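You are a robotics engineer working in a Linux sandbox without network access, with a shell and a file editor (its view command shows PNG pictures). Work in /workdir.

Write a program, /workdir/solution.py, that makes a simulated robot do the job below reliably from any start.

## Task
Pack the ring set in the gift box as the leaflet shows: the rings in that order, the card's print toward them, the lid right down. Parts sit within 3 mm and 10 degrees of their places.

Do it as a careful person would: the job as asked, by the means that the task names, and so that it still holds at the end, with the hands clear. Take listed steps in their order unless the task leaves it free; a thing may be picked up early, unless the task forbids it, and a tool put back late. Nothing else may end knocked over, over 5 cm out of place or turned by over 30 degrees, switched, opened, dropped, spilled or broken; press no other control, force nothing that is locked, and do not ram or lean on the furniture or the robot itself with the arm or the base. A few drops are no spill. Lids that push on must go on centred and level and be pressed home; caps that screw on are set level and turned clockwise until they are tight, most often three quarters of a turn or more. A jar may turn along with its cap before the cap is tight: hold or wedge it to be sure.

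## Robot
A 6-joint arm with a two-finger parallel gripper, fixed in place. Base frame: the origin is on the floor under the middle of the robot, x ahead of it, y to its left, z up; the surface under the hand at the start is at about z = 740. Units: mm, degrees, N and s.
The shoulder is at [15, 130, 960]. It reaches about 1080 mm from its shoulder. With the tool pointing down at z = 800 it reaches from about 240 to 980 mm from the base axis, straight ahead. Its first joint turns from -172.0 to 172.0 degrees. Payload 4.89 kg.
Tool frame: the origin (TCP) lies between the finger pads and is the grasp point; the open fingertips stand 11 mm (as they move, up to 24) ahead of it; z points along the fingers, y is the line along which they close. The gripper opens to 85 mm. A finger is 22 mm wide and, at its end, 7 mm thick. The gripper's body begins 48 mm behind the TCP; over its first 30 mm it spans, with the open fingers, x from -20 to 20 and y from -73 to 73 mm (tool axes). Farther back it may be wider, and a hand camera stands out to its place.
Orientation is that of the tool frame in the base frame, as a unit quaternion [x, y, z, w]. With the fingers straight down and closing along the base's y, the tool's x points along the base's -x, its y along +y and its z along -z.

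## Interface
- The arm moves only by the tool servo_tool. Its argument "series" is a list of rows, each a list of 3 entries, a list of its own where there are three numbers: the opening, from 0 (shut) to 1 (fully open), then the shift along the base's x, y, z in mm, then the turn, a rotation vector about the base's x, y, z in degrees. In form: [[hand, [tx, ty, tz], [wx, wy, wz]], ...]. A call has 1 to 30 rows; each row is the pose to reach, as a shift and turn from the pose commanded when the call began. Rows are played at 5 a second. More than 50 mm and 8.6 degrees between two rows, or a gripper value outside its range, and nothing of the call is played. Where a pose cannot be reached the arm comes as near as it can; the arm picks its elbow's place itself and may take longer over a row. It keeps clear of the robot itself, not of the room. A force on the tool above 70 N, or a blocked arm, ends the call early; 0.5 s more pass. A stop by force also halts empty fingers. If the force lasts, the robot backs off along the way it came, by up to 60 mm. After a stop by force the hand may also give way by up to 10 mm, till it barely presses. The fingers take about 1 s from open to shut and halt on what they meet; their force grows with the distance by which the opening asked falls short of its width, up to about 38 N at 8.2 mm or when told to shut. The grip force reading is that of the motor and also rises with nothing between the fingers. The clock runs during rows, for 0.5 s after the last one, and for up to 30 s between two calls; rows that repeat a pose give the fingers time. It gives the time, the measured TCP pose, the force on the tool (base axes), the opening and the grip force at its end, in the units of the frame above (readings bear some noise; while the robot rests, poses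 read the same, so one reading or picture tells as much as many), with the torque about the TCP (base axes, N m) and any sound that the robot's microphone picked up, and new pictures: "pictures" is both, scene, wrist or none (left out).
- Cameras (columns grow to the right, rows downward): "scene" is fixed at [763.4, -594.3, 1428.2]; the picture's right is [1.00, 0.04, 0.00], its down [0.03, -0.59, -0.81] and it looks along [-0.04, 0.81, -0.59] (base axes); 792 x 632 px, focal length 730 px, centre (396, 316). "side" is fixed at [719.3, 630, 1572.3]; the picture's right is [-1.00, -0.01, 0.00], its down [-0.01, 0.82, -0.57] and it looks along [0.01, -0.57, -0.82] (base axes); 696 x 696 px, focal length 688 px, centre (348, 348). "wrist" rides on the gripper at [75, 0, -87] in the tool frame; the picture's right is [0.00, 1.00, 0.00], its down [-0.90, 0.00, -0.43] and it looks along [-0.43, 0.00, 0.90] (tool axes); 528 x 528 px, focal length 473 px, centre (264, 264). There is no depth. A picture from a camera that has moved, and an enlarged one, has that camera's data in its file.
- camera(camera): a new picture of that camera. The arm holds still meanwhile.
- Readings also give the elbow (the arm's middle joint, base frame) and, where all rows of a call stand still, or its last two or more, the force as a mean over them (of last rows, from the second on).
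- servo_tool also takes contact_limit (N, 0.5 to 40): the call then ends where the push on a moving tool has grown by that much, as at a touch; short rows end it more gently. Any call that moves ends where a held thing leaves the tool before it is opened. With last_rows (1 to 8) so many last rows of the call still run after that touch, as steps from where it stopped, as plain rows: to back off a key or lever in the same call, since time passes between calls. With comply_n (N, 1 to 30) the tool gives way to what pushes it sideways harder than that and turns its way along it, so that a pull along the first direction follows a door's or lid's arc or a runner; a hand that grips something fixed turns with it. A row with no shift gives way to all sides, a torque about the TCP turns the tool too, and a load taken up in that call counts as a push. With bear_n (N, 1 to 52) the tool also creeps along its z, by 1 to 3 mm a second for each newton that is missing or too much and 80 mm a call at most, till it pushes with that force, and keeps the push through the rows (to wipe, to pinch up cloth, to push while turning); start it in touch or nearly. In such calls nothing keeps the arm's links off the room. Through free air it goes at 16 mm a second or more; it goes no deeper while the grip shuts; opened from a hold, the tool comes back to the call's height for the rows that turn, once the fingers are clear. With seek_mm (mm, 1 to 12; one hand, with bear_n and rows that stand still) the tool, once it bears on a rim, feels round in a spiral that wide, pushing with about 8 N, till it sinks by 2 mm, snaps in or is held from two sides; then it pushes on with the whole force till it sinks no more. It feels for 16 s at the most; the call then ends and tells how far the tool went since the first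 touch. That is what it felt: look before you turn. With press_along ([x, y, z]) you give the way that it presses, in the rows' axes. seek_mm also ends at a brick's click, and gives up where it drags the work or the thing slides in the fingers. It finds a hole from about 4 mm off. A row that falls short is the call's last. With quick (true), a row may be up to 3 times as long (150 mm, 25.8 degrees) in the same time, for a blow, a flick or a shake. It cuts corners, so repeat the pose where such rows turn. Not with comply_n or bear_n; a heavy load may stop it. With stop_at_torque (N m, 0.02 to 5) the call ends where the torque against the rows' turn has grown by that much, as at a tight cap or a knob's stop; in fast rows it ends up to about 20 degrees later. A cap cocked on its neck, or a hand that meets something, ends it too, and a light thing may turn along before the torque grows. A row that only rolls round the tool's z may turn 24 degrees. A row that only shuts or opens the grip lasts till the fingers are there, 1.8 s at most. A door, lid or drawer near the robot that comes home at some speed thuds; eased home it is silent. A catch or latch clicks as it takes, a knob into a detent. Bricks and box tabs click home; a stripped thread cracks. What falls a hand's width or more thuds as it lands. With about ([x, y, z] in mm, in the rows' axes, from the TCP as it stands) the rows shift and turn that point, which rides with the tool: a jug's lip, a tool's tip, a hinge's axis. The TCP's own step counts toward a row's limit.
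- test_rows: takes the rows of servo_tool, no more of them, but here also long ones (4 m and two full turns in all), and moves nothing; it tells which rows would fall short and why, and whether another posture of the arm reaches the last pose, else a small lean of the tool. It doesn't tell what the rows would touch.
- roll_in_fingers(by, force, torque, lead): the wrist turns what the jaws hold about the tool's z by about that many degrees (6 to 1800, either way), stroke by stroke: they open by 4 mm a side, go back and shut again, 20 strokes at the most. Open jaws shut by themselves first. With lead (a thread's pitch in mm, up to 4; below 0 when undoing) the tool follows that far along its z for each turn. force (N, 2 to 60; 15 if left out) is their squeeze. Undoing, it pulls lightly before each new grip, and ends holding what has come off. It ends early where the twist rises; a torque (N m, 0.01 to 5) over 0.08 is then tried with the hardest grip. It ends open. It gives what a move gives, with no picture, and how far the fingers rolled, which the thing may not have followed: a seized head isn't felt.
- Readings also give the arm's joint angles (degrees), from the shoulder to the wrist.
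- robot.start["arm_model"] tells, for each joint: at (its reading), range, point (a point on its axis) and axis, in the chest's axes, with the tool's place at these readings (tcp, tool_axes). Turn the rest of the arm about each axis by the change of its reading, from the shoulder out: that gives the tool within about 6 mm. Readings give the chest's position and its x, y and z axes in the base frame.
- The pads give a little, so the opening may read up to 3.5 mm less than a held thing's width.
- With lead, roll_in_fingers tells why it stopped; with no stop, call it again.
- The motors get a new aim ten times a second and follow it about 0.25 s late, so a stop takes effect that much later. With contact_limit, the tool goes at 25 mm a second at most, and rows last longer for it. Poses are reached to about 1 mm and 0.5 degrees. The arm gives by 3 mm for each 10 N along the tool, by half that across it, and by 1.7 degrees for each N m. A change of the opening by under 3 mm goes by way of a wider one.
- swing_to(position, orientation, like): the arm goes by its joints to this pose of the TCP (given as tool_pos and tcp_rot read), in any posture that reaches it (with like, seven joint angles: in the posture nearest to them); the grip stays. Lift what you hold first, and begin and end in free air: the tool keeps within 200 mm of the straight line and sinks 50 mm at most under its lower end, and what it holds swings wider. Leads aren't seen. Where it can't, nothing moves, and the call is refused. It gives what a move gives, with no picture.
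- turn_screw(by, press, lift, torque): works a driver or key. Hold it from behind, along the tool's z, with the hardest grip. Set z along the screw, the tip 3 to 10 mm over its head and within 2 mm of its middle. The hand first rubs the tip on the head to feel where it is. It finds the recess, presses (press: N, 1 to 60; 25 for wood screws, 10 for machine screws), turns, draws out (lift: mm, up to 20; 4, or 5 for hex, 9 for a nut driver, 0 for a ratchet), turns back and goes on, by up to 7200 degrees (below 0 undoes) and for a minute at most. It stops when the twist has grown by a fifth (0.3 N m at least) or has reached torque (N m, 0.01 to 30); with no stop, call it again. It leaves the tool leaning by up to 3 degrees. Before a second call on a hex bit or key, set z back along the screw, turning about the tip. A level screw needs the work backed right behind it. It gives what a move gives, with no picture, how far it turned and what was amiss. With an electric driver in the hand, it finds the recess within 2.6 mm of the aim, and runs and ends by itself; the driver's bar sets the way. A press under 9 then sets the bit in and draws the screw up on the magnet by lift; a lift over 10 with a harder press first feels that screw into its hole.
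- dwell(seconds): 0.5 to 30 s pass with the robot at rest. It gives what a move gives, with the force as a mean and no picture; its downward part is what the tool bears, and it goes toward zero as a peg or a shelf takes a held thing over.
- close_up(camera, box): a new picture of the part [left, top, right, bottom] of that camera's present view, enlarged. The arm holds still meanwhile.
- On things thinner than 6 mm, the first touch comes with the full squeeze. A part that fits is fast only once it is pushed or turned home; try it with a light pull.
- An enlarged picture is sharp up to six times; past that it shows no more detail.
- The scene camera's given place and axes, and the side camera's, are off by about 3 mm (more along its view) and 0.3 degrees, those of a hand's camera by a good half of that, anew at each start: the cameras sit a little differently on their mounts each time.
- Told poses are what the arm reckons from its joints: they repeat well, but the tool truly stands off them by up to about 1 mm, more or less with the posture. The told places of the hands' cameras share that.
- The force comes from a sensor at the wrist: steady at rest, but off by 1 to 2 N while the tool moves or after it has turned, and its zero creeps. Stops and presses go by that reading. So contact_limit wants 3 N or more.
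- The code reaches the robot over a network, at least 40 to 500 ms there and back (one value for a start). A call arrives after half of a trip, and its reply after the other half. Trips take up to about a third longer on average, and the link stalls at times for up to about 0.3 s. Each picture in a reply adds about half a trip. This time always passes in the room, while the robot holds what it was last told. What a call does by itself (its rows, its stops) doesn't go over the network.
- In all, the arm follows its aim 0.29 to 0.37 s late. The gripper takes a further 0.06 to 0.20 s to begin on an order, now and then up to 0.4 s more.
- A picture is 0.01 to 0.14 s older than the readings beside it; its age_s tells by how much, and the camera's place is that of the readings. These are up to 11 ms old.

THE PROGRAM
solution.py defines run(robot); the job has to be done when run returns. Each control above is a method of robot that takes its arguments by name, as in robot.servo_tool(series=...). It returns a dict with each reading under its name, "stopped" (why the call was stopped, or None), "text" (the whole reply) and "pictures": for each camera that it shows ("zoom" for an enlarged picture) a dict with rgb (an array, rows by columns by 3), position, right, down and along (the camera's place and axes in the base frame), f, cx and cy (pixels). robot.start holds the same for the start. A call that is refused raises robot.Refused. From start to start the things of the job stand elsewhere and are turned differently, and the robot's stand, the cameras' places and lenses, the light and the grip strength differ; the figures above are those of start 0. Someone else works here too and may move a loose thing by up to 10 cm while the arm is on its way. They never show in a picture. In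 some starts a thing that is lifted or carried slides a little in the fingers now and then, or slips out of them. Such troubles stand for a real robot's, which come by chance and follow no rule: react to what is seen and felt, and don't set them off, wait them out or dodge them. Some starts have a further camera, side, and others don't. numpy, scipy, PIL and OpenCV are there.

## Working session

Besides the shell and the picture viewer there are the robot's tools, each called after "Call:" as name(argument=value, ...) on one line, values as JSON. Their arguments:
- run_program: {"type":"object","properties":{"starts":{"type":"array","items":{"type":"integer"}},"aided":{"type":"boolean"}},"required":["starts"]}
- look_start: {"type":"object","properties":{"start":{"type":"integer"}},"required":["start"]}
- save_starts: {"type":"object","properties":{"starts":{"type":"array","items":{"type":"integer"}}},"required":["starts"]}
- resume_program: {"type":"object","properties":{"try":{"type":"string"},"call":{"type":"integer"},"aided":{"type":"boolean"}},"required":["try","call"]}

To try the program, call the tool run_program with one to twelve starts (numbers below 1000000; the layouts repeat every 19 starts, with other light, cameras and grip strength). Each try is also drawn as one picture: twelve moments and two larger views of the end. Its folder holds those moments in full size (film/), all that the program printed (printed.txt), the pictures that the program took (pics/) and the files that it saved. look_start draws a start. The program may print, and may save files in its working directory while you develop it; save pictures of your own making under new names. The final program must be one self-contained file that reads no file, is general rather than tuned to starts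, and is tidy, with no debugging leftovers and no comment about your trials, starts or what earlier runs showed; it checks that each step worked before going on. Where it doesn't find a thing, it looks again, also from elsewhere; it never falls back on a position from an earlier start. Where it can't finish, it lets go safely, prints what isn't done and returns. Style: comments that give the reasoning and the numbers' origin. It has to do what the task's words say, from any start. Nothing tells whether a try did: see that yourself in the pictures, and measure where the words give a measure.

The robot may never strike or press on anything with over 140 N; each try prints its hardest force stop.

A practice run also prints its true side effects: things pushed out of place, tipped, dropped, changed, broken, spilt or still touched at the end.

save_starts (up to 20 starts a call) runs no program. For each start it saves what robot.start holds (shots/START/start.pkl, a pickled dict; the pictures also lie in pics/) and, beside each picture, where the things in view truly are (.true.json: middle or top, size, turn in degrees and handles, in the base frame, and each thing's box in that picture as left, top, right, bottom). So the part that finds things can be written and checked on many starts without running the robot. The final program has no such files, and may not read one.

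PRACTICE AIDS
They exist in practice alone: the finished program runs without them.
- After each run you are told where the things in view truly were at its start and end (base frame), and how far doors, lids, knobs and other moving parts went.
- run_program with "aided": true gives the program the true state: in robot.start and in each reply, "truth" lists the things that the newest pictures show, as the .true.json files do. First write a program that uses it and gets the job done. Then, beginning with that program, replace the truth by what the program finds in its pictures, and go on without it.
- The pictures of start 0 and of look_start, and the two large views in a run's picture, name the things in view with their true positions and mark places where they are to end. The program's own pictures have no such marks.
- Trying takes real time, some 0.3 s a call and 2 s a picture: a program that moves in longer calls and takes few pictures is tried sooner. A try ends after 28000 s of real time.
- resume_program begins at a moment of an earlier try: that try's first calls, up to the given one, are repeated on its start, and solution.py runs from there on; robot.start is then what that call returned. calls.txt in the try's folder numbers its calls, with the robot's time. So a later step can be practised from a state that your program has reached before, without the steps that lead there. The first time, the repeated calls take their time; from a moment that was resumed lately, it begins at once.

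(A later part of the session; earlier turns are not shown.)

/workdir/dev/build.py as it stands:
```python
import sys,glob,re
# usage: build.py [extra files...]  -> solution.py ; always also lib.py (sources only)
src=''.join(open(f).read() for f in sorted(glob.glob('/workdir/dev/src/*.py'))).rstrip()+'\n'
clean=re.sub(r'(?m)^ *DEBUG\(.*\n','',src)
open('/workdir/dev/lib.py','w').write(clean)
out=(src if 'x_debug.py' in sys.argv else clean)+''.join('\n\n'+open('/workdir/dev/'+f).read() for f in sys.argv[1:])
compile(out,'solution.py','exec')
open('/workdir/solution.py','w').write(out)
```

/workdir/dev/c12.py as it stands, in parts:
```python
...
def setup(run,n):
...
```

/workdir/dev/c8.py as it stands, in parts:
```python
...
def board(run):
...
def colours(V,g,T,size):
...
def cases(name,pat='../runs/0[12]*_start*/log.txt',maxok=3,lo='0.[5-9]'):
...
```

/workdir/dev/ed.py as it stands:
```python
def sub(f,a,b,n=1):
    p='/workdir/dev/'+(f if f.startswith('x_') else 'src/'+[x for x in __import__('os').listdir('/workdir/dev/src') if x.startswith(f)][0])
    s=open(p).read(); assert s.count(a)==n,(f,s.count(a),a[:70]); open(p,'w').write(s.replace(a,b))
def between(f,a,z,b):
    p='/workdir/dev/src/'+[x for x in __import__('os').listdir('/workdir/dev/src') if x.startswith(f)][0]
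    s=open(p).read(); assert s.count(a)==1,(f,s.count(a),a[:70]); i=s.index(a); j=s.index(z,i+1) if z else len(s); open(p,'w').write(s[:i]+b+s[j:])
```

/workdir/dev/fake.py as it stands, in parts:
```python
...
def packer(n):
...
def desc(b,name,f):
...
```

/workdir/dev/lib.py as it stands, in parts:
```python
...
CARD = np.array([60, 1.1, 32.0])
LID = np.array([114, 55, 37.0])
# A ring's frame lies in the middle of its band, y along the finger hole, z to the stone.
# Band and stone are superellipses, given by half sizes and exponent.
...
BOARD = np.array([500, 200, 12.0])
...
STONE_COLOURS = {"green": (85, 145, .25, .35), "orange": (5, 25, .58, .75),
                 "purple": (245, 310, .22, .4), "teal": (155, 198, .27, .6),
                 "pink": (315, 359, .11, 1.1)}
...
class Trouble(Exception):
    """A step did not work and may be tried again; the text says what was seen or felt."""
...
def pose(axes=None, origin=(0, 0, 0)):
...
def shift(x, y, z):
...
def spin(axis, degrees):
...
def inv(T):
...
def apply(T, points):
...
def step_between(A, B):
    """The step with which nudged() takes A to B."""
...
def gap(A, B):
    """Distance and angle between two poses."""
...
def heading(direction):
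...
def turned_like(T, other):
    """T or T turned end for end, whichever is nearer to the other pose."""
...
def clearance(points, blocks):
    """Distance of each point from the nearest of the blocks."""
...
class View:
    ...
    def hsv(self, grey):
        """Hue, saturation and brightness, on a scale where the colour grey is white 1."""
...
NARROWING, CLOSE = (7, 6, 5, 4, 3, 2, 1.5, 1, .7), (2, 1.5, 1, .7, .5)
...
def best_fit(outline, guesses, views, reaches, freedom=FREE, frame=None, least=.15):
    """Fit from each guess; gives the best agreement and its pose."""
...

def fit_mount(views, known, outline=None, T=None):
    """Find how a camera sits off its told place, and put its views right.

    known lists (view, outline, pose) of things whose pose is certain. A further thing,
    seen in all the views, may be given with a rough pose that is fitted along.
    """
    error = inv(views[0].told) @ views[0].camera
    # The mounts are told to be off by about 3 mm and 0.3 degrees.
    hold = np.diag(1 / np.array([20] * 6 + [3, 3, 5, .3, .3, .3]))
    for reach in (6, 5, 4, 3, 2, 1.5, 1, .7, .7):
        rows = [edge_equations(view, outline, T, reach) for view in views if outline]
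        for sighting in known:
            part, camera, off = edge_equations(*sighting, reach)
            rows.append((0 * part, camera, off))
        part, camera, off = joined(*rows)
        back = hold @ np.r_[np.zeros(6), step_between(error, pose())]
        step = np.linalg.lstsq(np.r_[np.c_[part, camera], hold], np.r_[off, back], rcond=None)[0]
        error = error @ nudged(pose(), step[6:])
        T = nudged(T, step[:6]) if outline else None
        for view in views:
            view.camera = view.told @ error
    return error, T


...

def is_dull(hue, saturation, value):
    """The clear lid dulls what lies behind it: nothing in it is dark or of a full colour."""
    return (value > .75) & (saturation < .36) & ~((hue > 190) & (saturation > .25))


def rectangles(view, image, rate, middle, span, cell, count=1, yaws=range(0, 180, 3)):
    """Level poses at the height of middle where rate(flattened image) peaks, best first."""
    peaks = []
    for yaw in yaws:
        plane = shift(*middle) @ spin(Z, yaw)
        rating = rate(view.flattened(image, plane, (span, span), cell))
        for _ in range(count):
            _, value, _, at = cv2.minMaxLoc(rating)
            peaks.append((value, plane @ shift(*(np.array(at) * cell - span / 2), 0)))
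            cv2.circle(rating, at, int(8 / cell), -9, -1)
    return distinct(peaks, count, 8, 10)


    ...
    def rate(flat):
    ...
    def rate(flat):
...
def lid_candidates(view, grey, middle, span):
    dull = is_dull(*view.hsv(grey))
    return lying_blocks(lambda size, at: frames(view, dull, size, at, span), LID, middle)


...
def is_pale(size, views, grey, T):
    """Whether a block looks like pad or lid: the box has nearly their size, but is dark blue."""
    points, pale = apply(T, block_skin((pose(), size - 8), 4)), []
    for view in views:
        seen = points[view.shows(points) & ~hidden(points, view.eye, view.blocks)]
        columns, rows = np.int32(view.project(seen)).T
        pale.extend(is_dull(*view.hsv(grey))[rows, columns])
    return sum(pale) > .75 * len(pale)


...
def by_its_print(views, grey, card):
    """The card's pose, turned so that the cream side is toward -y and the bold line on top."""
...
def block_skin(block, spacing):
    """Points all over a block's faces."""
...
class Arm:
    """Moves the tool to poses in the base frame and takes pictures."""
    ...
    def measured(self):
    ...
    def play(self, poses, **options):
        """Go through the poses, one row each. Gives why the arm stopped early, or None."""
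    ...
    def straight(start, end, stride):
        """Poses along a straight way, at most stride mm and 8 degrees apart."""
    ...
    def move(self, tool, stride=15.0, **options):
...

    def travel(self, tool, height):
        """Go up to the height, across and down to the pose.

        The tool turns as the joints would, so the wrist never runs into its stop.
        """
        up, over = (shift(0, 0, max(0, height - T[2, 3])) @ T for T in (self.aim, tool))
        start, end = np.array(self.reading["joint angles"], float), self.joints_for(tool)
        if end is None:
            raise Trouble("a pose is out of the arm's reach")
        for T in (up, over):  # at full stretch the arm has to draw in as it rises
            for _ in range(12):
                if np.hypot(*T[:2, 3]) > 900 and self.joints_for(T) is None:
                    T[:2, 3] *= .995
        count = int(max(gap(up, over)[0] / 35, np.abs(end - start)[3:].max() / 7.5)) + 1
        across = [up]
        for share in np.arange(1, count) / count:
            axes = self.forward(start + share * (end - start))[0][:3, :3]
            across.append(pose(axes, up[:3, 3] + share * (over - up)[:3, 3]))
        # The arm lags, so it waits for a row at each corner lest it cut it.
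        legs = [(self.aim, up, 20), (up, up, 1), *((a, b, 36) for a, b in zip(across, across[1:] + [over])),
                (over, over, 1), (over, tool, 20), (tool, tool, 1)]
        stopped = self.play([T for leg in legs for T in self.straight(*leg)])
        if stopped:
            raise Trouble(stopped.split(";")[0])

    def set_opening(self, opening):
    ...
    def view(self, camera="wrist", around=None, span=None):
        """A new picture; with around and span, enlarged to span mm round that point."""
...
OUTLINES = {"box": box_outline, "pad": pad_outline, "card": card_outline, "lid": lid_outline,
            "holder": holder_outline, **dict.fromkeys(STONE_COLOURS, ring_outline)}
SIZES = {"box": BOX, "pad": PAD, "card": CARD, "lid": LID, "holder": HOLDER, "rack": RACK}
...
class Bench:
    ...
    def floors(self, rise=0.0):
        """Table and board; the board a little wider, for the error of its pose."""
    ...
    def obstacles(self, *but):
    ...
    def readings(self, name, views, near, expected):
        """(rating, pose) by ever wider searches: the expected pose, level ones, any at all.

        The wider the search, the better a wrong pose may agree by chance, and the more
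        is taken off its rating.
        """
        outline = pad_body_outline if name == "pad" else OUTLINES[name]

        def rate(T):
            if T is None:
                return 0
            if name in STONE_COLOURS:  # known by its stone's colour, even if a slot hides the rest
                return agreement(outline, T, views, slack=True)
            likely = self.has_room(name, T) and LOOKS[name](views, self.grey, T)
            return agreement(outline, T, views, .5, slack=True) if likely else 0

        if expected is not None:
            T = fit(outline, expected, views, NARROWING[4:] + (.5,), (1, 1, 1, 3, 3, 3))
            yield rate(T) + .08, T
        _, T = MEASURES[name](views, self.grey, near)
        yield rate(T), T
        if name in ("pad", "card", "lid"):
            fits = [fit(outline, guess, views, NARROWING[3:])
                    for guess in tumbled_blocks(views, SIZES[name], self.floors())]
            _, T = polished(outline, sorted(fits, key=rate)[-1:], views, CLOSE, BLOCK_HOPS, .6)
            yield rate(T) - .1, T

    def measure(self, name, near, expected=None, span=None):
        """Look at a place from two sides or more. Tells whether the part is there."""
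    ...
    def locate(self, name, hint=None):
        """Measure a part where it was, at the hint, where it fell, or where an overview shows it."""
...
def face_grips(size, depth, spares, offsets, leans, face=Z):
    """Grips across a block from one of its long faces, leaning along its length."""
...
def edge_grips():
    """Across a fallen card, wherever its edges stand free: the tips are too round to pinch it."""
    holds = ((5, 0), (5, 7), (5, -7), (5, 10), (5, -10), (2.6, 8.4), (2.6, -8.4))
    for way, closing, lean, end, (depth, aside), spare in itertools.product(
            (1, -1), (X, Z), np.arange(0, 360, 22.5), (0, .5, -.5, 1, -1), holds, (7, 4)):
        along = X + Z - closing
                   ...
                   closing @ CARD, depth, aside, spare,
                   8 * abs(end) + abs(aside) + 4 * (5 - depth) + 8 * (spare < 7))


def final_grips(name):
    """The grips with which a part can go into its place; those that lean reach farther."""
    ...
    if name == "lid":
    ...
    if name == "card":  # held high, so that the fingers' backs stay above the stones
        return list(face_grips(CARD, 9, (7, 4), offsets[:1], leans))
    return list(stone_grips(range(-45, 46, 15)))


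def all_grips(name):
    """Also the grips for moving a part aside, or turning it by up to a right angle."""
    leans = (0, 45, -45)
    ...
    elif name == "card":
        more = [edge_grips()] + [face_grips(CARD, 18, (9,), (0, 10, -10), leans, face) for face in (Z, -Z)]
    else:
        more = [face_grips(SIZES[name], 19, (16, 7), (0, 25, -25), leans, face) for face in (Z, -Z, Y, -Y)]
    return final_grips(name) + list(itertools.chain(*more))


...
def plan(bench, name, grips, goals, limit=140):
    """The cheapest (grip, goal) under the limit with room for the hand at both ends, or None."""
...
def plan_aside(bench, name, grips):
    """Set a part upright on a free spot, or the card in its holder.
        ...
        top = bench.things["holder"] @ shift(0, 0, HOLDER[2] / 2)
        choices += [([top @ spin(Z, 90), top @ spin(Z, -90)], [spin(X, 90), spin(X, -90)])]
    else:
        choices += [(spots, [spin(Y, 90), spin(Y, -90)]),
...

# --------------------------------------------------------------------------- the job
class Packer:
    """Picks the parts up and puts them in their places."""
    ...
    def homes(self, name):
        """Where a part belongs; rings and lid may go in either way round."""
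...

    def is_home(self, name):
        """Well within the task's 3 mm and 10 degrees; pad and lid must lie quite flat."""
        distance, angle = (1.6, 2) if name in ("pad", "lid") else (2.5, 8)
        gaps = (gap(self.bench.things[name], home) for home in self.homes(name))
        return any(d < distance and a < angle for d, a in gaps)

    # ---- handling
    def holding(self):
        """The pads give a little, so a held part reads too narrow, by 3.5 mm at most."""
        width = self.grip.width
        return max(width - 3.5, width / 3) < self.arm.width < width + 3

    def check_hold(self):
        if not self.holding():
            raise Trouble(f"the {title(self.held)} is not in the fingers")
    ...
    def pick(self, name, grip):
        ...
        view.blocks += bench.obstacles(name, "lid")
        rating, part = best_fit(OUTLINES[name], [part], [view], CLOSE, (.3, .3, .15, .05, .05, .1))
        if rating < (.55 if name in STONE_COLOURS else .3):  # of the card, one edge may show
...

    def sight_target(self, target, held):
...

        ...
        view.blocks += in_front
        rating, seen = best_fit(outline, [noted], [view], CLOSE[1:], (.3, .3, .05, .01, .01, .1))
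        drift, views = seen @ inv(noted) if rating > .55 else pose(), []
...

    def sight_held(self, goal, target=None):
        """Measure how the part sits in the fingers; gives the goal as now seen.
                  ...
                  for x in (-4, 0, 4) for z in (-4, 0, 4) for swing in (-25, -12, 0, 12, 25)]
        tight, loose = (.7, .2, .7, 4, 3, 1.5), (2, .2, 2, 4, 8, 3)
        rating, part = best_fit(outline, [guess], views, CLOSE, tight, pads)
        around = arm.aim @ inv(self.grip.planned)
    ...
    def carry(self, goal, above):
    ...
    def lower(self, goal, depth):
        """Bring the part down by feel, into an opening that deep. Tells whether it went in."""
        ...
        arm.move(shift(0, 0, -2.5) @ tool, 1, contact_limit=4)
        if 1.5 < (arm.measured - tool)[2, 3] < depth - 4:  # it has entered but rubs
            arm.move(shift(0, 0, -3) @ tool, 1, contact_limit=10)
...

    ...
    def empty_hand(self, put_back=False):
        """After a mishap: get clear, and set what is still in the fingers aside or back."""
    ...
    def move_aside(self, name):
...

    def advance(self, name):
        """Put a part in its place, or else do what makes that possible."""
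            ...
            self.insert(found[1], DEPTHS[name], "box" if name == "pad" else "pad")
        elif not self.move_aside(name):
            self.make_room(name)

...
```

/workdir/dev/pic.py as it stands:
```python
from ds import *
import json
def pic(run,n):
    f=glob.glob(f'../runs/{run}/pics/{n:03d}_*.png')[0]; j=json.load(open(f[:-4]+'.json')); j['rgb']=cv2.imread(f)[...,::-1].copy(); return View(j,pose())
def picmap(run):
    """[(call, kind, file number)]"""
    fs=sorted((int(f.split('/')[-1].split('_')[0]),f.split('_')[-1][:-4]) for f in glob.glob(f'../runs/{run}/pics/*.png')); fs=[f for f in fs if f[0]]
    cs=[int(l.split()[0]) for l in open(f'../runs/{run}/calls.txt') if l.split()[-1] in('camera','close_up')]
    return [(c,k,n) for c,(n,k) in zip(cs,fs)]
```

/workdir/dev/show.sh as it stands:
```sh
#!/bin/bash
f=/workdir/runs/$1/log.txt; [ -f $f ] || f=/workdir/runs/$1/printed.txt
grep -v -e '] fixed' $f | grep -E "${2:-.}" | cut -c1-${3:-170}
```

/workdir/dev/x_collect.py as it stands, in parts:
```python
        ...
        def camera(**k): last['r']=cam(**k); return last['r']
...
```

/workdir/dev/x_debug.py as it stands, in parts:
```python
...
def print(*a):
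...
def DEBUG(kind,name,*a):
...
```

```bash
cd /workdir/dev; cat > e_tmp.py <<'EOF'
from ed import *
sub('20','''def fit_mount(''','''def refit(outline, T, view, freedom):
    """Fit a thing of known pose to one picture; if need be, from 1 mm to each side too."""
    rating, seen = best_fit(outline, [T], [view], CLOSE, freedom)
    if rating > .7:
        return rating, seen
    guesses = [shift(x, y, 0) @ T for x, y in itertools.product((0, 1, -1), repeat=2)]
    return best_fit(outline, guesses, [view], CLOSE, freedom)


def fit_mount(''')
sub('60','best_fit(OUTLINES[name], [part], [view], CLOSE, (.3,','refit(OUTLINES[name], part, view, (.3,')
sub('60','best_fit(outline, [noted], [view], CLOSE[1:], (.3,','refit(outline, noted, view, (.3,')
between('30','def is_dull(','def rectangles(','''def is_dull(hue, saturation):
    return (saturation < .36) & ~((hue > 190) & (saturation > .25))


''')
sub('30','''    dull = is_dull(*view.hsv(grey))
''','''    """The clear lid dulls what lies behind it: nothing in it is dark or of a full colour."""
    hue, saturation, value = view.hsv(grey)
    dull = is_dull(hue, saturation) & (value > .75)
''')
sub('30','is_dull(*view.hsv(grey))[rows','is_dull(*view.hsv(grey)[:2])[rows')
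sub('50','yield rate(T) - .1, T','yield rate(T) - .1, T if T is None or T[2, 2] > 0 else T @ spin(X, 180)')
sub('40','''    def travel(self''','''    def seek(self):
        """Bear down lightly on a rim and feel round for the opening."""
        self.play([self.aim] * 5, bear_n=4, seek_mm=4, press_along=[0, 0, -1])
        self.aim = self.measured

    def travel(self''')
sub('60','''        if 1.5 < (arm.measured''','''        # Only the card, held by its flat faces, can be rubbed about without tipping.
        if self.held == "card" and depth and abs((arm.measured - tool)[2, 3] - depth) < 4:
            arm.seek()
            DEBUG("sought", self.held, step_between(tool, arm.measured))
        if 1.5 < (arm.measured''')
sub('60','''        tight, loose = (.7, .2, .7, 4, 3, 1.5), (2, .2, 2, 4, 8, 3)
''','''        tip, twist = (4, 1.5) if name in STONE_COLOURS else (.1, .1)
        tight, loose = (.7, .2, .7, tip, 3, twist), (2, .2, 2, tip, 8, 2 * twist)
''')
between('60','    def is_home(','    # ---- handling','''    def is_home(self, name):
        """Well within the task's 3 mm and 10 degrees; pad and lid must lie quite flat."""
        things, limits = self.bench.things, (1.6, 2) if name in ("pad", "lid") else (2.5, 8)

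        def within(bounds):
            return any(np.less(gap(things[name], home), bounds).all() for home in self.homes(name))

        if within((7, 10)) and not within(limits):  # the box may have been nudged along with it
            host = "box" if name == "pad" else "pad"
            self.bench.measure(host, things[host][:3, 3], things[host])
        DEBUG("home", name, min((step_between(pose(), inv(home) @ self.bench.things[name]) for home in self.homes(name)), key=np.linalg.norm))
        return within(limits)

''')
EOF
python3 e_tmp.py; python3 build.py x_debug.py; cat > c16.py <<'EOF'
from c8 import *
for name in('pad','lid'):
  a=[(d<4,is_dull(*colours(V,g,T,SIZES[name])[:2]).mean(),d) for run,n,kind,r,d,T,V,g in cases(name,'../runs/027*/log.txt')]
  print(name,min(x[1] for x in a if x[0]),np.round(sorted(x[1] for x in a if x[2]>30),2))
EOF
python3 c16.py
```

```text
pad 0.9757033248081841 [0.   0.   0.   0.   0.   0.   0.   0.   0.   0.   0.01 0.01 0.01 0.01 0.01 0.01 0.01 0.01 0.01 0.01 0.01 0.02 0.02 0.03 0.03 0.04 0.04 0.9  0.96 0.98 1.  ]
lid 0.9845978322875071 [0.01 0.01 0.3  0.35 0.48 0.57 0.61 0.66 0.91 0.92 0.93 0.95 0.96 0.97 1.   1.  ]
```

```bash
cd /workdir/dev; cat > slips.py <<'EOF'
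import re,glob,sys
for f in sorted(glob.glob(sys.argv[1])):
    k=0;inj=False;hist=[]
    for l in open(f):
        m=re.search(r'\[(\d+) .*gripped (\w+) w (\S+) (\S+)',l)
        if m: k+=1; g=m.groups(); inj=False; hist=[]
        if 'DROP' in l: inj=True
        m=re.search(r'\] (held|lowered)',l)
        if m: hist.append(m.group(1))
        if l.startswith('Trying') and not inj and re.search('left the tool|not in the fingers|does not show',l): print(f[8:-8],'pick',k,g,hist,l[14:70].strip())
EOF
python3 slips.py '../runs/0[12][0-68]_*/log.txt';python3 slips.py '../runs/027_*/log.txt' | grep -v -e start63 -e start74
```

```text
015_start47 pick 3 ('148', 'orange', '23.2', '6.4') [] the orange ring is not in the fingers.
015_start47 pick 4 ('175', 'orange', '24.8', '11.1') [] the orange ring is not in the fingers.
015_start47 pick 5 ('199', 'orange', '23.2', '5.1') [] the orange ring is not in the fingers.
015_start47 pick 9 ('304', 'purple', '10.8', '19.7') [] stopped in row 8: the held thing left the tool.
015_start49 pick 1 ('76', 'pad', '48.0', '20.8') [] the pad is not in the fingers.
015_start51 pick 1 ('75', 'pad', '48.1', '25.3') [] stopped in row 18: the held thing left the tool.
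015_start51 pick 1 ('75', 'pad', '48.1', '25.3') [] the pad is not in the fingers.
016_start60 pick 10 ('402', 'card', '54.1', '0.9') [] the card is not in the fingers.
016_start60 pick 11 ('439', 'card', '54.1', '1.3') [] the card is not in the fingers.
016_start60 pick 12 ('477', 'card', '54.5', '0.8') [] the card is not in the fingers.
016_start60 pick 13 ('514', 'card', '54.5', '0.6') [] the card is not in the fingers.
016_start60 pick 14 ('552', 'card', '54.5', '0.7') [] the card is not in the fingers.
016_start60 pick 15 ('590', 'card', '54.5', '1.7') [] the card is not in the fingers.
016_start60 pick 16 ('627', 'card', '54.5', '2.5') [] the card is not in the fingers.
016_start60 pick 17 ('665', 'card', '53.5', '3.0') [] the card is not in the fingers.
016_start60 pick 18 ('702', 'card', '54.5', '1.3') [] the card is not in the fingers.
016_start60 pick 19 ('739', 'card', '53.5', '2.9') [] the card is not in the fingers.
016_start60 pick 20 ('776', 'card', '54.5', '1.5') [] the card is not in the fingers.
016_start60 pick 21 ('814', 'card', '54.5', '1.5') [] the card is not in the fingers.
016_start60 pick 22 ('852', 'card', '54.5', '1.6') [] the card is not in the fingers.
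016_start66 pick 10 ('384', 'card', '55.2', '4.1') [] the card is not in the fingers.
016_start66 pick 11 ('433', 'card', '54.7', '3.7') [] the card is not in the fingers.
016_start66 pick 12 ('480', 'card', '53.2', '1.4') [] the card is not in the fingers.
016_start66 pick 13 ('527', 'card', '54.7', '2.8') [] the card is not in the fingers.
016_start66 pick 14 ('574', 'card', '54.5', '3.9') [] the card is not in the fingers.
016_start66 pick 15 ('621', 'card', '53.6', '1.2') [] the card is not in the fingers.
016_start66 pick 16 ('668', 'card', '54.0', '0.8') [] the card is not in the fingers.
016_start66 pick 17 ('715', 'card', '54.5', '2.5') [] the card is not in the fingers.
016_start66 pick 18 ('762', 'card', '54.0', '1.5') [] the card is not in the fingers.
016_start66 pick 19 ('809', 'card', '54.7', '3.5') [] the card is not in the fingers.
016_start66 pick 20 ('856', 'card', '51.7', '5.9') [] the card is not in the fingers.
016_start66 pick 21 ('903', 'card', '55.2', '4.2') [] the card is not in the fingers.
016_start66 pick 22 ('950', 'card', '54.0', '3.7') [] the card is not in the fingers.
016_start70 pick 11 ('445', 'card', '54.7', '1.9') [] the card is not in the fingers.
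016_start70 pick 12 ('503', 'card', '0.0', '21.2') [] the card is not in the fingers.
016_start70 pick 13 ('539', 'card', '55.0', '2.6') [] the card is not in the fingers.
016_start70 pick 14 ('575', 'card', '55.7', '2.6') [] the card is not in the fingers.
016_start70 pick 15 ('614', 'card', '55.7', '2.4') [] the card is not in the fingers.
016_start70 pick 16 ('652', 'card', '55.7', '2.3') [] the card is not in the fingers.
016_start70 pick 17 ('688', 'card', '55.0', '2.2') [] the card is not in the fingers.
016_start70 pick 18 ('724', 'card', '55.7', '2.4') [] the card is not in the fingers.
016_start70 pick 19 ('760', 'card', '55.0', '2.2') [] the card is not in the fingers.
016_start70 pick 20 ('799', 'card', '55.0', '2.4') [] the card is not in the fingers.
016_start70 pick 21 ('835', 'card', '55.0', '2.6') [] the card is not in the fingers.
016_start70 pick 22 ('871', 'card', '55.0', '2.1') [] the card is not in the fingers.
028_start108 pick 4 ('226', 'purple', '11.2', '25.2') [] stopped in row 14: the held thing left the tool.
028_start111 pick 6 ('280', 'teal', '21.2', '14.7') [] stopped in row 6: the held thing left the tool.
027_start58 pick 11 ('380', 'card', '60.1', '13.3') ['held', 'lowered', 'held', 'lowered', 'held', 'lowered', 'held', 'lowered', 'held', 'lowered', 'held', 'lowered', 'held', 'lowered', 'held', 'lowered', 'held', 'lowered', 'held', 'lowered', 'held', 'lowered', 'held', 'lowered', 'held', 'lowered', 'held', 'lowered', 'held', 'lowered', 'held', 'lowered', 'held', 'lowered', 'held', 'lowered', 'held', 'lowered', 'held', 'lowered', 'held', 'lowered', 'held', 'lowered', 'held', 'lowered', 'held', 'lowered', 'held', 'lowered', 'held', 'lowered', 'held', 'lowered', 'held', 'lowered', 'held', 'lowered', 'held', 'lowered', 'held', 'lowered', 'held',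 'lowered', 'held', 'lowered', 'held', 'lowered', 'held', 'lowered', 'held', 'lowered', 'held', 'lowered', 'held', 'lowered', 'held', 'lowered', 'held', 'lowered', 'held', 'lowered', 'held', 'lowered', 'held', 'lowered', 'held', 'lowered', 'held', 'lowered', 'held', 'lowered', 'held', 'lowered', 'held', 'lowered', 'held', 'lowered', 'held', 'lowered', 'held', 'lowered', 'held', 'lowered', 'held', 'lowered', 'held', 'lowered', 'held', 'lowered', 'held', 'lowered'] the card is not in the fingers.
027_start69 pick 11 ('453', 'card', '0.8', '27.2') [] stopped in row 9: the held thing left the tool.
027_start72 pick 2 ('423', 'pad', '47.9', '13.6') [] stopped in row 18: the held thing left the tool.
027_start75 pick 6 ('296', 'card', '0.7', '27.6') [] the card is not in the fingers.
027_start75 pick 11 ('857', 'card', '0.7', '27.4') ['held', 'lowered', 'held', 'lowered', 'held', 'lowered', 'held', 'lowered', 'held', 'lowered', 'held', 'lowered'] the card is not in the fingers.
027_start75 pick 12 ('961', 'card', '0.7', '27.4') [] the card is not in the fingers.
027_start76 pick 4 ('193', 'green', '20.8', '38.1') [] stopped in row 9: the held thing left the tool.
```

```bash
cd /workdir/dev; sed -i 's/,g,hist,l\[14/,g,len(hist),l[14/' slips.py; head -3 ../runs/026_start60/calls.txt; ./show.sh 016_start60 'card|lid|board' 150 | sed -n '1,22p' | grep -v -e stock -e plan; ./show.sh 016_start60 'gripped card' | head -3
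```

```text
1 0.3 s camera
2 1.0 s camera
3 1.6 s camera
[26 46s] board 0.8466203189144048 [768.27 -22.49 752.23] -44.98655041879336 w 85.1 0.1 F [-0.1, 1.5, 1.4]
[61 133s] expect card #7 0.88/2 at [ 821.3 -168.1  771.9] yaw -44.7 tilt 2.0 TRUE [821.0, -169.0, 771.0] -45.0 0 d [ 0.45 -0.53  0.63  1.95  0.29  0.2
[65 153s] measure lid #8 0.88/2 at [901.4 -58.8 770.8] yaw 39.4 tilt 0.2 TRUE [901.0, -59.0, 770.0] -141.0 0
[167 384s] expect card #26 0.89/2 at [ 821.4 -168.1  771.8] yaw -44.7 tilt 1.7 TRUE [821.0, -169.0, 771.0] -45.0 0 d [ 0.03  0.1  -0.02 -0.39  0.3  -0
[268 604s] expect card #40 0.85/2 at [ 821.3 -168.   772.4] yaw -44.8 tilt 1.8 TRUE [821.0, -169.0, 771.0] -45.0 0 d [-0.13  0.    0.51  0.2  -0.41 -0
[353 783s] expect card #52 0.87/2 at [ 821.4 -168.1  771.8] yaw -44.8 tilt 1.9 TRUE [821.0, -169.0, 771.0] -45.0 0 d [ 0.17  0.04 -0.54  0.01  0.35  0
[357 792s] expect card #53 0.88/2 at [ 821.5 -168.1  771.9] yaw -45.2 tilt 1.1 TRUE [821.0, -169.0, 771.0] -45.0 0 d [ 0.07  0.04  0.04 -2.84 -0.21 -0
[357 792s] home card [ 139.75 -121.08  -11.33   -1.07    0.33   -0.34] w 85.1 0.0 F [0.1, -1.4, -2.0]
[360 799s] last card #54 0.86/1 at [ 821.2 -168.3  771.9] yaw -45.2 tilt 1.1 TRUE [821.0, -169.0, 771.0] -45.0 0 d [-0.06 -0.42 -0.01  0.01  0.    0.0
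[363 805s] gripped card w 0.7 34.2 F [1.1, 0.7, 0.5]
Trace DROP card row 9 of 12
[381 846s] expect card #55 0.30/2 at [ 820.9 -167.9  771.5] yaw -44.9 tilt 1.9 TRUE [839.0, 34.0, 752.0] -45.0 90 d [ 0.04 -0.68  0.28  1.94 -0.02  0.
[381 846s] measure card #56 0.64/2 at [ 827.3 -167.8  758. ] yaw 135.0 tilt 117.8 TRUE [839.0, 34.0, 752.0] -45.0 90
[383 852s] expect card #57 0.23/3 at [ 820.9 -168.1  771.5] yaw -44.9 tilt 1.6 TRUE [839.0, 34.0, 752.0] -45.0 90 d [ 0.15 -0.75  0.31  1.64  0.16  0.
[383 852s] measure card #58 0.58/3 at [ 829.8 -173.1  753. ] yaw 135.0 tilt 101.1 TRUE [839.0, 34.0, 752.0] -45.0 90
[363 805s] gripped card w 0.7 34.2 F [1.1, 0.7, 0.5]
[402 902s] gripped card w 54.1 0.9 F [0.3, -0.2, 6.4]
[439 996s] gripped card w 54.1 1.3 F [-1.2, -1.3, 7.1]
```

```bash
cd /workdir/dev; cat > x_sweep.py <<'EOF'
def run(robot):
    np.set_printoptions(precision=1,suppress=True)
    arm=Arm.__new__(Arm); arm.robot=robot; arm.reading=robot.dwell(seconds=.5); arm.bias=np.zeros(3); arm.aim=arm.measured; arm.opening=85
    B=shift(768,-24,752)@spin(Z,-45)
    def rep(tag=''):
        t=[t for t in robot.camera(camera='wrist')['truth'] if t['name'] in('care card','clear lid')]; r=arm.reading
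        print(tag,[(x['name'][6:],apply(inv(B),x['centre']).round().tolist(),x['yaw']+45,x['tilt']) for x in t],r['force'],(r['stopped'] or '')[:20])
    G=next(face_grips(LID,20,(16,),(0,),(0,))).tool
    L=turned_like(shift(901.2,-58.8,770.6)@spin(Z,39.4)@G,arm.aim); print(arm.reading['joint angles'],heading(L[:3,0]),heading(arm.aim[:3,0]))
    arm.move(shift(0,0,60)@arm.aim); arm.move(shift(0,0,80)@L); arm.move(L,5,contact_limit=6); arm.set_opening(49); arm.move(shift(0,0,70)@L); rep('picked')
    j=arm.reading['joint angles'][6]; print(j)
    F=L@spin(Z,84.4 if j<0 else -95.6)
    def at(x,y,z,yaw=0): return pose((spin(Z,yaw)@F)[:3,:3],np.r_[apply(B,(x,y,0))[:2],L[2,3]+z])
    arm.move(at(25,98.5,70)); arm.move(at(25,98.5,6),5,contact_limit=4); arm.move(at(25,98.5,-3),1,contact_limit=4); z=arm.measured[2,3]-L[2,3]; rep('down %.1f'%z)
    for dz,x,y,yaw in ((0,80,98.5,0),(-.5,160,98.5,0),(-.5,160,40,0),(-1,160,20,60),(-.5,160,40,0),(-.5,160,105,0)):
        arm.move(shift(0,0,at(0,0,z+dz)[2,3]-arm.aim[2,3])@arm.aim); arm.move(at(x,y,z+dz,yaw),4); rep('%s %s %s %s'%(dz,x,y,yaw))
    raise SystemExit(1)
EOF
python3 build.py x_sweep.py; sed -n 363,370p ../runs/016_start60/calls.txt
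```

```text
363 804.9 s servo_tool
364 807.0 s servo_tool
365 810.6 s servo_tool
366 812.5 s servo_tool
367 814.6 s servo_tool
368 816.7 s servo_tool
369 821.7 s servo_tool
370 823.7 s servo_tool
```

Call:
resume_program(try="016_start60", call=366, aided=true)

```text
start 60: the program crashed; ended at 874 s after 30 calls; force stops 0; side effects: set lid is still touched; picture: runs/030_start60/film.png
truly, at the start (base frame, mm): ring pad middle [699.0, 185.0, 763.0], turned 5.0 degrees; green stone ring middle [617.0, -7.0, 766.0], turned 148.0 degrees; orange stone ring middle [537.0, 75.0, 766.0], turned 116.0 degrees; purple stone ring middle [668.0, -97.0, 754.0], turned 165.0 degrees; teal stone ring middle [590.0, 16.0, 766.0], turned 11.0 degrees; care card middle [821.0, -169.0, 771.0], turned -45.0 degrees; clear lid middle [901.0, -59.0, 770.0], turned -141.0 degrees; pink stone ring middle [626.0, 25.0, 772.0], turned -45.0 degrees; ring packing board middle [768.0, -24.0, 754.0], turned -45.0 degrees; blue gift box middle [796.0, 4.0, 760.0], turned -45.0 degrees
truly, at the end (base frame, mm): ring pad middle [797.0, 4.0, 767.0], turned -45.0 degrees; green stone ring middle [765.0, 26.0, 781.0], turned 136.0 degrees; orange stone ring middle [782.0, 8.0, 781.0], turned 135.0 degrees; purple stone ring middle [800.0, -10.0, 781.0], turned 135.0 degrees; teal stone ring middle [818.0, -28.0, 781.0], turned 135.0 degrees; care card middle [936.0, -56.0, 752.0], turned -45.0 degrees; clear lid middle [955.0, -63.0, 770.0], turned 135.0 degrees; blue gift box middle [796.0, 4.0, 760.0], turned -45.0 degrees; ring packing board middle [768.0, -24.0, 754.0], turned -45.0 degrees; ring set leaflet middle [1011.0, 195.0, 873.0], turned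 -56.0 degrees; pink stone ring middle [627.0, 25.0, 772.0], turned -45.0 degrees
[-9.0, 43.6, 0.0, 75.5, 119.1, 90.3, 35.5] -140.6000000000394 135.4395420393071
picked [('ard', [9.0, 91.0, 0.0], 0.0, 90), ('lid', [119.0, 69.0, 74.0], -96.0, 1)] [0.4, 0.2, -0.2] 
-52.6
down 14.3 [('ard', [9.0, 91.0, 0.0], 0.0, 90), ('lid', [26.0, 98.0, 19.0], 180.0, 0)] [0.1, -0.3, 0.5] stopped in row 5: th
0 80 98.5 0 [('ard', [55.0, 91.0, 0.0], 0.0, 90), ('lid', [79.0, 98.0, 19.0], 180.0, 1)] [-1.0, 1.5, 0.9] 
-0.5 160 98.5 0 [('ard', [135.0, 91.0, 0.0], 0.0, 90), ('lid', [159.0, 98.0, 19.0], 180.0, 1)] [-2.2, 0.3, 1.3] 
-0.5 160 40 0 [('ard', [136.0, 49.0, 0.0], 0.0, 90), ('lid', [159.0, 40.0, 19.0], 180.0, 0)] [1.9, 1.6, 2.4] 
-1 160 20 60 [('ard', [151.0, 16.0, 0.0], 56.0, 90), ('lid', [160.0, 20.0, 19.0], -120.0, 1)] [0.9, 2.3, 4.7] 
-0.5 160 40 0 [('ard', [141.0, 39.0, 0.0], 17.0, 90), ('lid', [159.0, 40.0, 19.0], 180.0, 1)] [-1.0, 0.3, 3.2] 
-0.5 160 105 0 [('ard', [141.0, 95.0, 0.0], 0.0, 90), ('lid', [159.0, 104.0, 18.0], 180.0, 1)] [-1.5, -0.4, 0.4]
```

```bash
cd /workdir/dev; cat > e_tmp.py <<'EOF'
from ed import *
sub('60','''        return list(face_grips(CARD, 9, (7, 4), offsets[:1], leans))
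''','''        return [*face_grips(CARD, 9, (7, 4), offsets[:1], leans), *edge_grips()]
''')
sub('60','more = [edge_grips()] + [face_grips(','more = [face_grips(')
sub('60','8 * abs(end) + abs(aside) + 4','20 + 8 * abs(end) + abs(aside) + 4')
EOF
python3 e_tmp.py; python3 build.py x_debug.py; cat > c17.py <<'EOF'
from c12 import *
import json
E=[]
for f in sorted(glob.glob('../runs/02[78]_*/log.txt')):
    run=f.split('/')[2]; B=board(run); T=packer(int(run[9:])%19).bench.board; E.append(apply(inv(T),B[:3,3]))
print(np.percentile(E,[0,10,50,90,100],axis=0))
for run in ('028_start100','028_start105','028_start104'):
  p,b,_=setup(run,10)
  for oh in (8,10,12):
    out=[]
    for yaw,x in ((180,-30),(0,140)):
      for roll in (spin(X,-90),spin(Y,180)@spin(X,-90)):
        b.things['card']=b.board@spin(Z,yaw)@shift(x,100-16+oh,.5)@roll; t=time.time()
        out+=[desc(b,'card',plan(b,'card',final_grips('card'),p.homes('card'))),'%.0fs'%(time.time()-t)]
    print(run,oh,*out)
p,b,(name,r,T,V,_)=setup('027_start64',105); T=b.things['card']=by_its_print(V,b.grey,T); print(inv(b.board)@T)
print(desc(b,'card',plan(b,'card',final_grips('card'),p.homes('card'))),desc(b,'card',plan_aside(b,'card',all_grips('card'))))
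EOF
python3 c17.py
```

```text
[[-1.58 -1.39 -0.96]
 [-0.86 -0.64 -0.8 ]
 [-0.04 -0.02 -0.09]
 [ 1.09  1.34  0.29]
 [ 1.87  1.9   0.67]]
028_start100 8 w60 c28 s45/45->0 0s NONE 1s NONE 1s NONE 1s
028_start100 10 w60 c28 s45/45->0 0s NONE 1s NONE 1s NONE 1s
028_start100 12 w60 c28 s45/45->0 0s NONE 1s NONE 1s NONE 1s
028_start105 8 w60 c28 s45/45->0 0s w60 c38 s67/23->0 0s NONE 1s NONE 1s
028_start105 10 w60 c28 s45/45->0 0s w60 c35 s67/23->0 0s NONE 1s NONE 1s
028_start105 12 w60 c28 s45/45->0 0s w60 c35 s67/23->0 1s NONE 1s NONE 1s
028_start104 8 w60 c28 s45/45->0 0s w60 c38 s67/23->0 0s w60 c46 s23/67->0 0s NONE 1s
028_start104 10 w60 c28 s45/45->0 0s w60 c35 s67/23->0 0s w60 c35 s23/67->0 0s NONE 1s
028_start104 12 w60 c28 s45/45->0 0s w60 c35 s67/23->0 1s w60 c35 s23/67->0 0s NONE 1s
[[-1.    0.01  0.02 62.46]
 [-0.    0.87 -0.5   9.96]
 [-0.02 -0.5  -0.87 14.59]
 [ 0.    0.    0.    1.  ]]
NONE NONE
```

```bash
cd /workdir/dev; cat > e_tmp.py <<'EOF'
from ed import *
sub('10','''LID = np.array([114, 55, 37.0])
''','''LID, LID_WALL = np.array([114, 55, 37.0]), 2.3
''')
sub('60','''[face_grips(CARD, 18, (9,), (0, 10, -10), leans, face) for face in (Z, -Z)]''','''[face_grips(CARD, 12, (9,), (0, 12, -12, 24, -24), leans, face) for face in (Z, -Z)]''')
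sub('60','''[spin(X, 90), spin(X, -90)])]
    else:''','''[spin(X, 90), spin(X, -90)]),
                    (slots, [spin(X, 180)])]
    else:''')
sub('60','''# --------------------------------------------------------------------------- the job
''','''def card_slides(bench):
    """Ways for the lid along the mat that move a flat card, each with where the card ends.

    Set over the card, the lid takes it to where its top edge stands 11 mm out over the
    board's edge. A card too close to other things for that is first pushed clear of them.
    """
    card, board = bench.things["card"], bench.board @ shift(0, 0, LID[2] / 2)
    over = shift(*card[:2, 3], board[2, 3]) @ spin(Z, heading(card[:3, 2]) - 90)
    play = (LID[1] - CARD[2]) / 2 - LID_WALL
    for yaw in (180, 0):  # the front edge first: the leaflet leaves little room at the back
        ends = [board @ spin(Z, yaw) @ shift(x, (BOARD[1] - CARD[2]) / 2 + 11, 0)
                for x in range(-210, 211, 30)]
        for end, x, y in itertools.product(sorted(ends, key=lambda T: gap(T, over)[0]),
                                           (0, 20, -20), (0, 6, -6)):
            start, turn = over @ shift(x, y, 0), end @ shift(0, -36, 0)
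            way = [start, pose(start[:3, :3], turn[:3, 3]), turn, end @ shift(0, play, 0)]
            yield way, end @ inv(over) @ card
    for along, across in ((X, Y), (-X, Y), (Y, X), (-Y, X)):
        behind = -along * ((LID + CARD[[0, 2, 1]]) / 2 + 3)
        for side in (0, 1, -1):
            start = over @ shift(*behind + side * across * (LID / 2 - 11))
            yield [start, start @ shift(*70 * along)], shift(*over[:3, :3] @ (67 * along)) @ card


def plan_slide(bench):
    """The first of those ways on which lid and card meet nothing, as poses 5 mm apart."""
    card, blocks = bench.things["card"], bench.obstacles("card", "lid")
    if abs(card[2, 1]) < .98 or abs(card[2, 3] - bench.board[2, 3]) > 4:
        return None
    skin = block_skin((pose(), LID), 10)
    for way, end in card_slides(bench):
        way = way[:1] + [T for leg in zip(way, way[1:]) for T in Arm.straight(*leg, 5)]
        if (all(clearance(apply(T, skin), blocks).min() > 1.5 for T in way)
                and all(clearance(T[:3, 3], blocks) > 12 for T in Arm.straight(card, end, 5))
                and clearance(end[:3, 3], bench.floors()) < 4):
            return way, end
    return None


# --------------------------------------------------------------------------- the job
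''')
sub('60','''    def advance(self, name):''','''    def slide_card(self):
        """The fingertips ride over a flat card, but the lid's rim moves it. Tells whether it can."""
        arm, bench = self.arm, self.bench
        slide = plan_slide(bench)
        if not slide:
            return False
        way, end = slide
        bench.locate("lid")
        found = plan(bench, "lid", final_grips("lid"), [way[0], way[0] @ spin(Z, 180)])
        if not found:
            return self.move_aside("lid")
        self.pick("lid", found[0])
        self.carry(found[1], 15)
        self.sight_held(found[1])
        self.lower(found[1], 0)
        lid = arm.aim @ inv(self.grip.tool)
        hold = inv(way[0]) @ shift(0, 0, lid[2, 3] - way[0][2, 3] - .5) @ found[1] @ self.grip.tool
        bench.ways["card"] = bench.things["card"][:3, 3], end[:3, 3]
        bench.things["card"] = end
        if arm.play([T @ hold for T in way], contact_limit=10):
            raise Trouble("the lid met something on the mat")
        self.empty_hand()
        return True

    def advance(self, name):''')
sub('60','''        elif not self.move_aside(name):
''','''        elif not (self.move_aside(name) or name == "card" and self.slide_card()):
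''')
EOF
python3 e_tmp.py; python3 build.py x_debug.py; cat > c18.py <<'EOF'
from c12 import *
rng=np.random.default_rng(0); import collections; C=collections.Counter()
for run in ('028_start100','028_start105','028_start104'):
  p,b,_=setup(run,10); k=0
  while k<14:
    x,y,yaw=rng.uniform(-60,170),rng.uniform(-70,90),rng.normal()*20+180*rng.integers(2)
    T=b.board@shift(x,y,.5)@spin(Z,yaw)@spin(X,rng.choice([90,-90])); c=clearance(block_skin((T,CARD),3),b.obstacles('card')).min()
    if c<0 or c>5 and k%2: continue
    k+=1; b.things['card']=T; out=[]; t=time.time()
    for _ in range(4):
        f=plan(b,'card',final_grips('card'),p.homes('card'))
        if f: out.append('HOME '+desc(b,'card',f)); break
        f=plan_aside(b,'card',all_grips('card'))
        if f: out.append('aside '+desc(b,'card',f)); b.things['card']=f[1]; continue
        s=plan_slide(b)
        if not s: out.append('STUCK'); break
        b.things['card']=s[1]; out.append('slide%s'%apply(inv(b.board),s[1][:3,3])[:2].round())
    print(run[-3:],'%.0f %.0f %.0f c%.0f'%(x,y,yaw,c),*out,'%.0fs'%(time.time()-t))
p,b,(name,r,T,V,_)=setup('027_start64',105); T=b.things['card']=by_its_print(V,b.grey,T)
print(desc(b,'card',plan_aside(b,'card',all_grips('card'))))
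EOF
python3 c18.py
```

```text
100 87 -27 13 c15 slide[180.  95.] aside w60 c35 s23/23->90 aside w60 c28 s45/45->0 HOME w1 c0 s0/0->0 11s
100 94 44 192 c4 slide[108. -21.] slide[120.  95.] aside w60 c35 s0/0->90 aside w60 c28 s45/45->180 16s
100 149 20 170 c54 slide[150.  95.] aside w60 c35 s0/0->90 aside w60 c28 s45/45->180 aside w60 c28 s45/45->90 13s
100 71 -69 174 c1 slide[78. -2.] STUCK 7s
100 76 -19 -9 c11 STUCK 4s
100 15 89 -6 c2 slide[-52.  97.] aside w60 c35 s0/0->90 aside w60 c28 s45/45->0 HOME w1 c0 s0/0->0 11s
100 122 58 167 c32 slide[150.  95.] aside w60 c35 s0/0->90 HOME w60 c46 s23/67->0 8s
100 -8 -12 -14 c2 STUCK 4s
100 -34 -5 -0 c1 slide[33. -5.] slide[100.  -5.] slide[120.  95.] aside w60 c35 s0/0->90 12s
100 68 -68 7 c5 slide[60. -2.] slide[ -7. -10.] slide[-73. -18.] STUCK 14s
100 72 -7 209 c8 slide[ 30. -95.] HOME w60 c28 s45/45->0 3s
100 -16 -59 187 c0 STUCK 3s
100 32 -23 173 c16 slide[ 30. -95.] aside w60 c28 s45/45->0 HOME w1 c0 s0/0->0 5s
100 90 -30 165 c2 STUCK 4s
105 118 10 189 c29 slide[120.  95.] aside w60 c35 s0/0->90 aside w60 c28 s45/45->180 aside w60 c28 s45/45->90 13s
105 72 -47 183 c1 STUCK 3s
105 115 28 161 c25 slide[150.  95.] aside w60 c35 s23/23->90 HOME w60 c28 s45/45->0 6s
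105 51 90 8 c2 slide[-15.  80.] STUCK 7s
105 -0 -46 -15 c14 slide[ 30. -95.] HOME w60 c35 s67/23->0 3s
105 -26 -25 216 c3 STUCK 3s
105 147 2 7 c37 slide[150.  95.] aside w60 c35 s23/23->90 aside w60 c28 s45/45->0 HOME w1 c0 s0/0->0 11s
105 -55 -10 -31 c3 STUCK 4s
105 22 -34 -7 c27 slide[ 30. -95.] HOME w60 c28 s45/45->0 3s
105 2 -8 190 c0 STUCK 4s
105 122 4 -19 c34 slide[150.  95.] aside w60 c35 s23/23->90 HOME w60 c28 s45/45->0 6s
105 154 -32 174 c5 slide[ 87. -25.] STUCK 8s
105 156 -14 11 c20 slide[150.  95.] aside w60 c35 s23/23->90 aside w60 c28 s45/45->0 HOME w1 c0 s0/0->0 12s
105 69 -67 162 c2 STUCK 4s
104 -42 -9 -10 c2 STUCK 4s
104 36 -7 185 c2 slide[-31. -13.] STUCK 8s
104 142 11 179 c49 slide[150.  95.] aside w60 c35 s0/0->90 HOME w60 c31 s67/23->0 6s
104 124 -31 190 c4 slide[ 58. -42.] slide[ 30. -95.] HOME w60 c28 s45/45->0 7s
104 139 49 32 c48 slide[150.  95.] aside w60 c35 s0/0->90 HOME w60 c31 s67/23->0 6s
104 11 -10 173 c3 slide[ 77. -18.] STUCK 7s
104 91 27 170 c2 slide[ 80. -39.] STUCK 7s
104 95 43 196 c4 slide[113. -21.] slide[150.  95.] HOME w60 c35 s23/67->0 7s
104 90 4 -15 c5 STUCK 3s
104 48 -11 23 c2 slide[-14. -38.] STUCK 7s
104 -48 -34 167 c2 STUCK 3s
104 69 -61 212 c1 slide[126. -26.] slide[183.   9.] slide[180.  95.] aside w60 c35 s0/0->90 12s
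104 163 70 221 c73 slide[ 30. -95.] HOME w60 c35 s67/23->0 4s
104 75 -45 149 c1 STUCK 4s
w1 c12 s30/0->180
```

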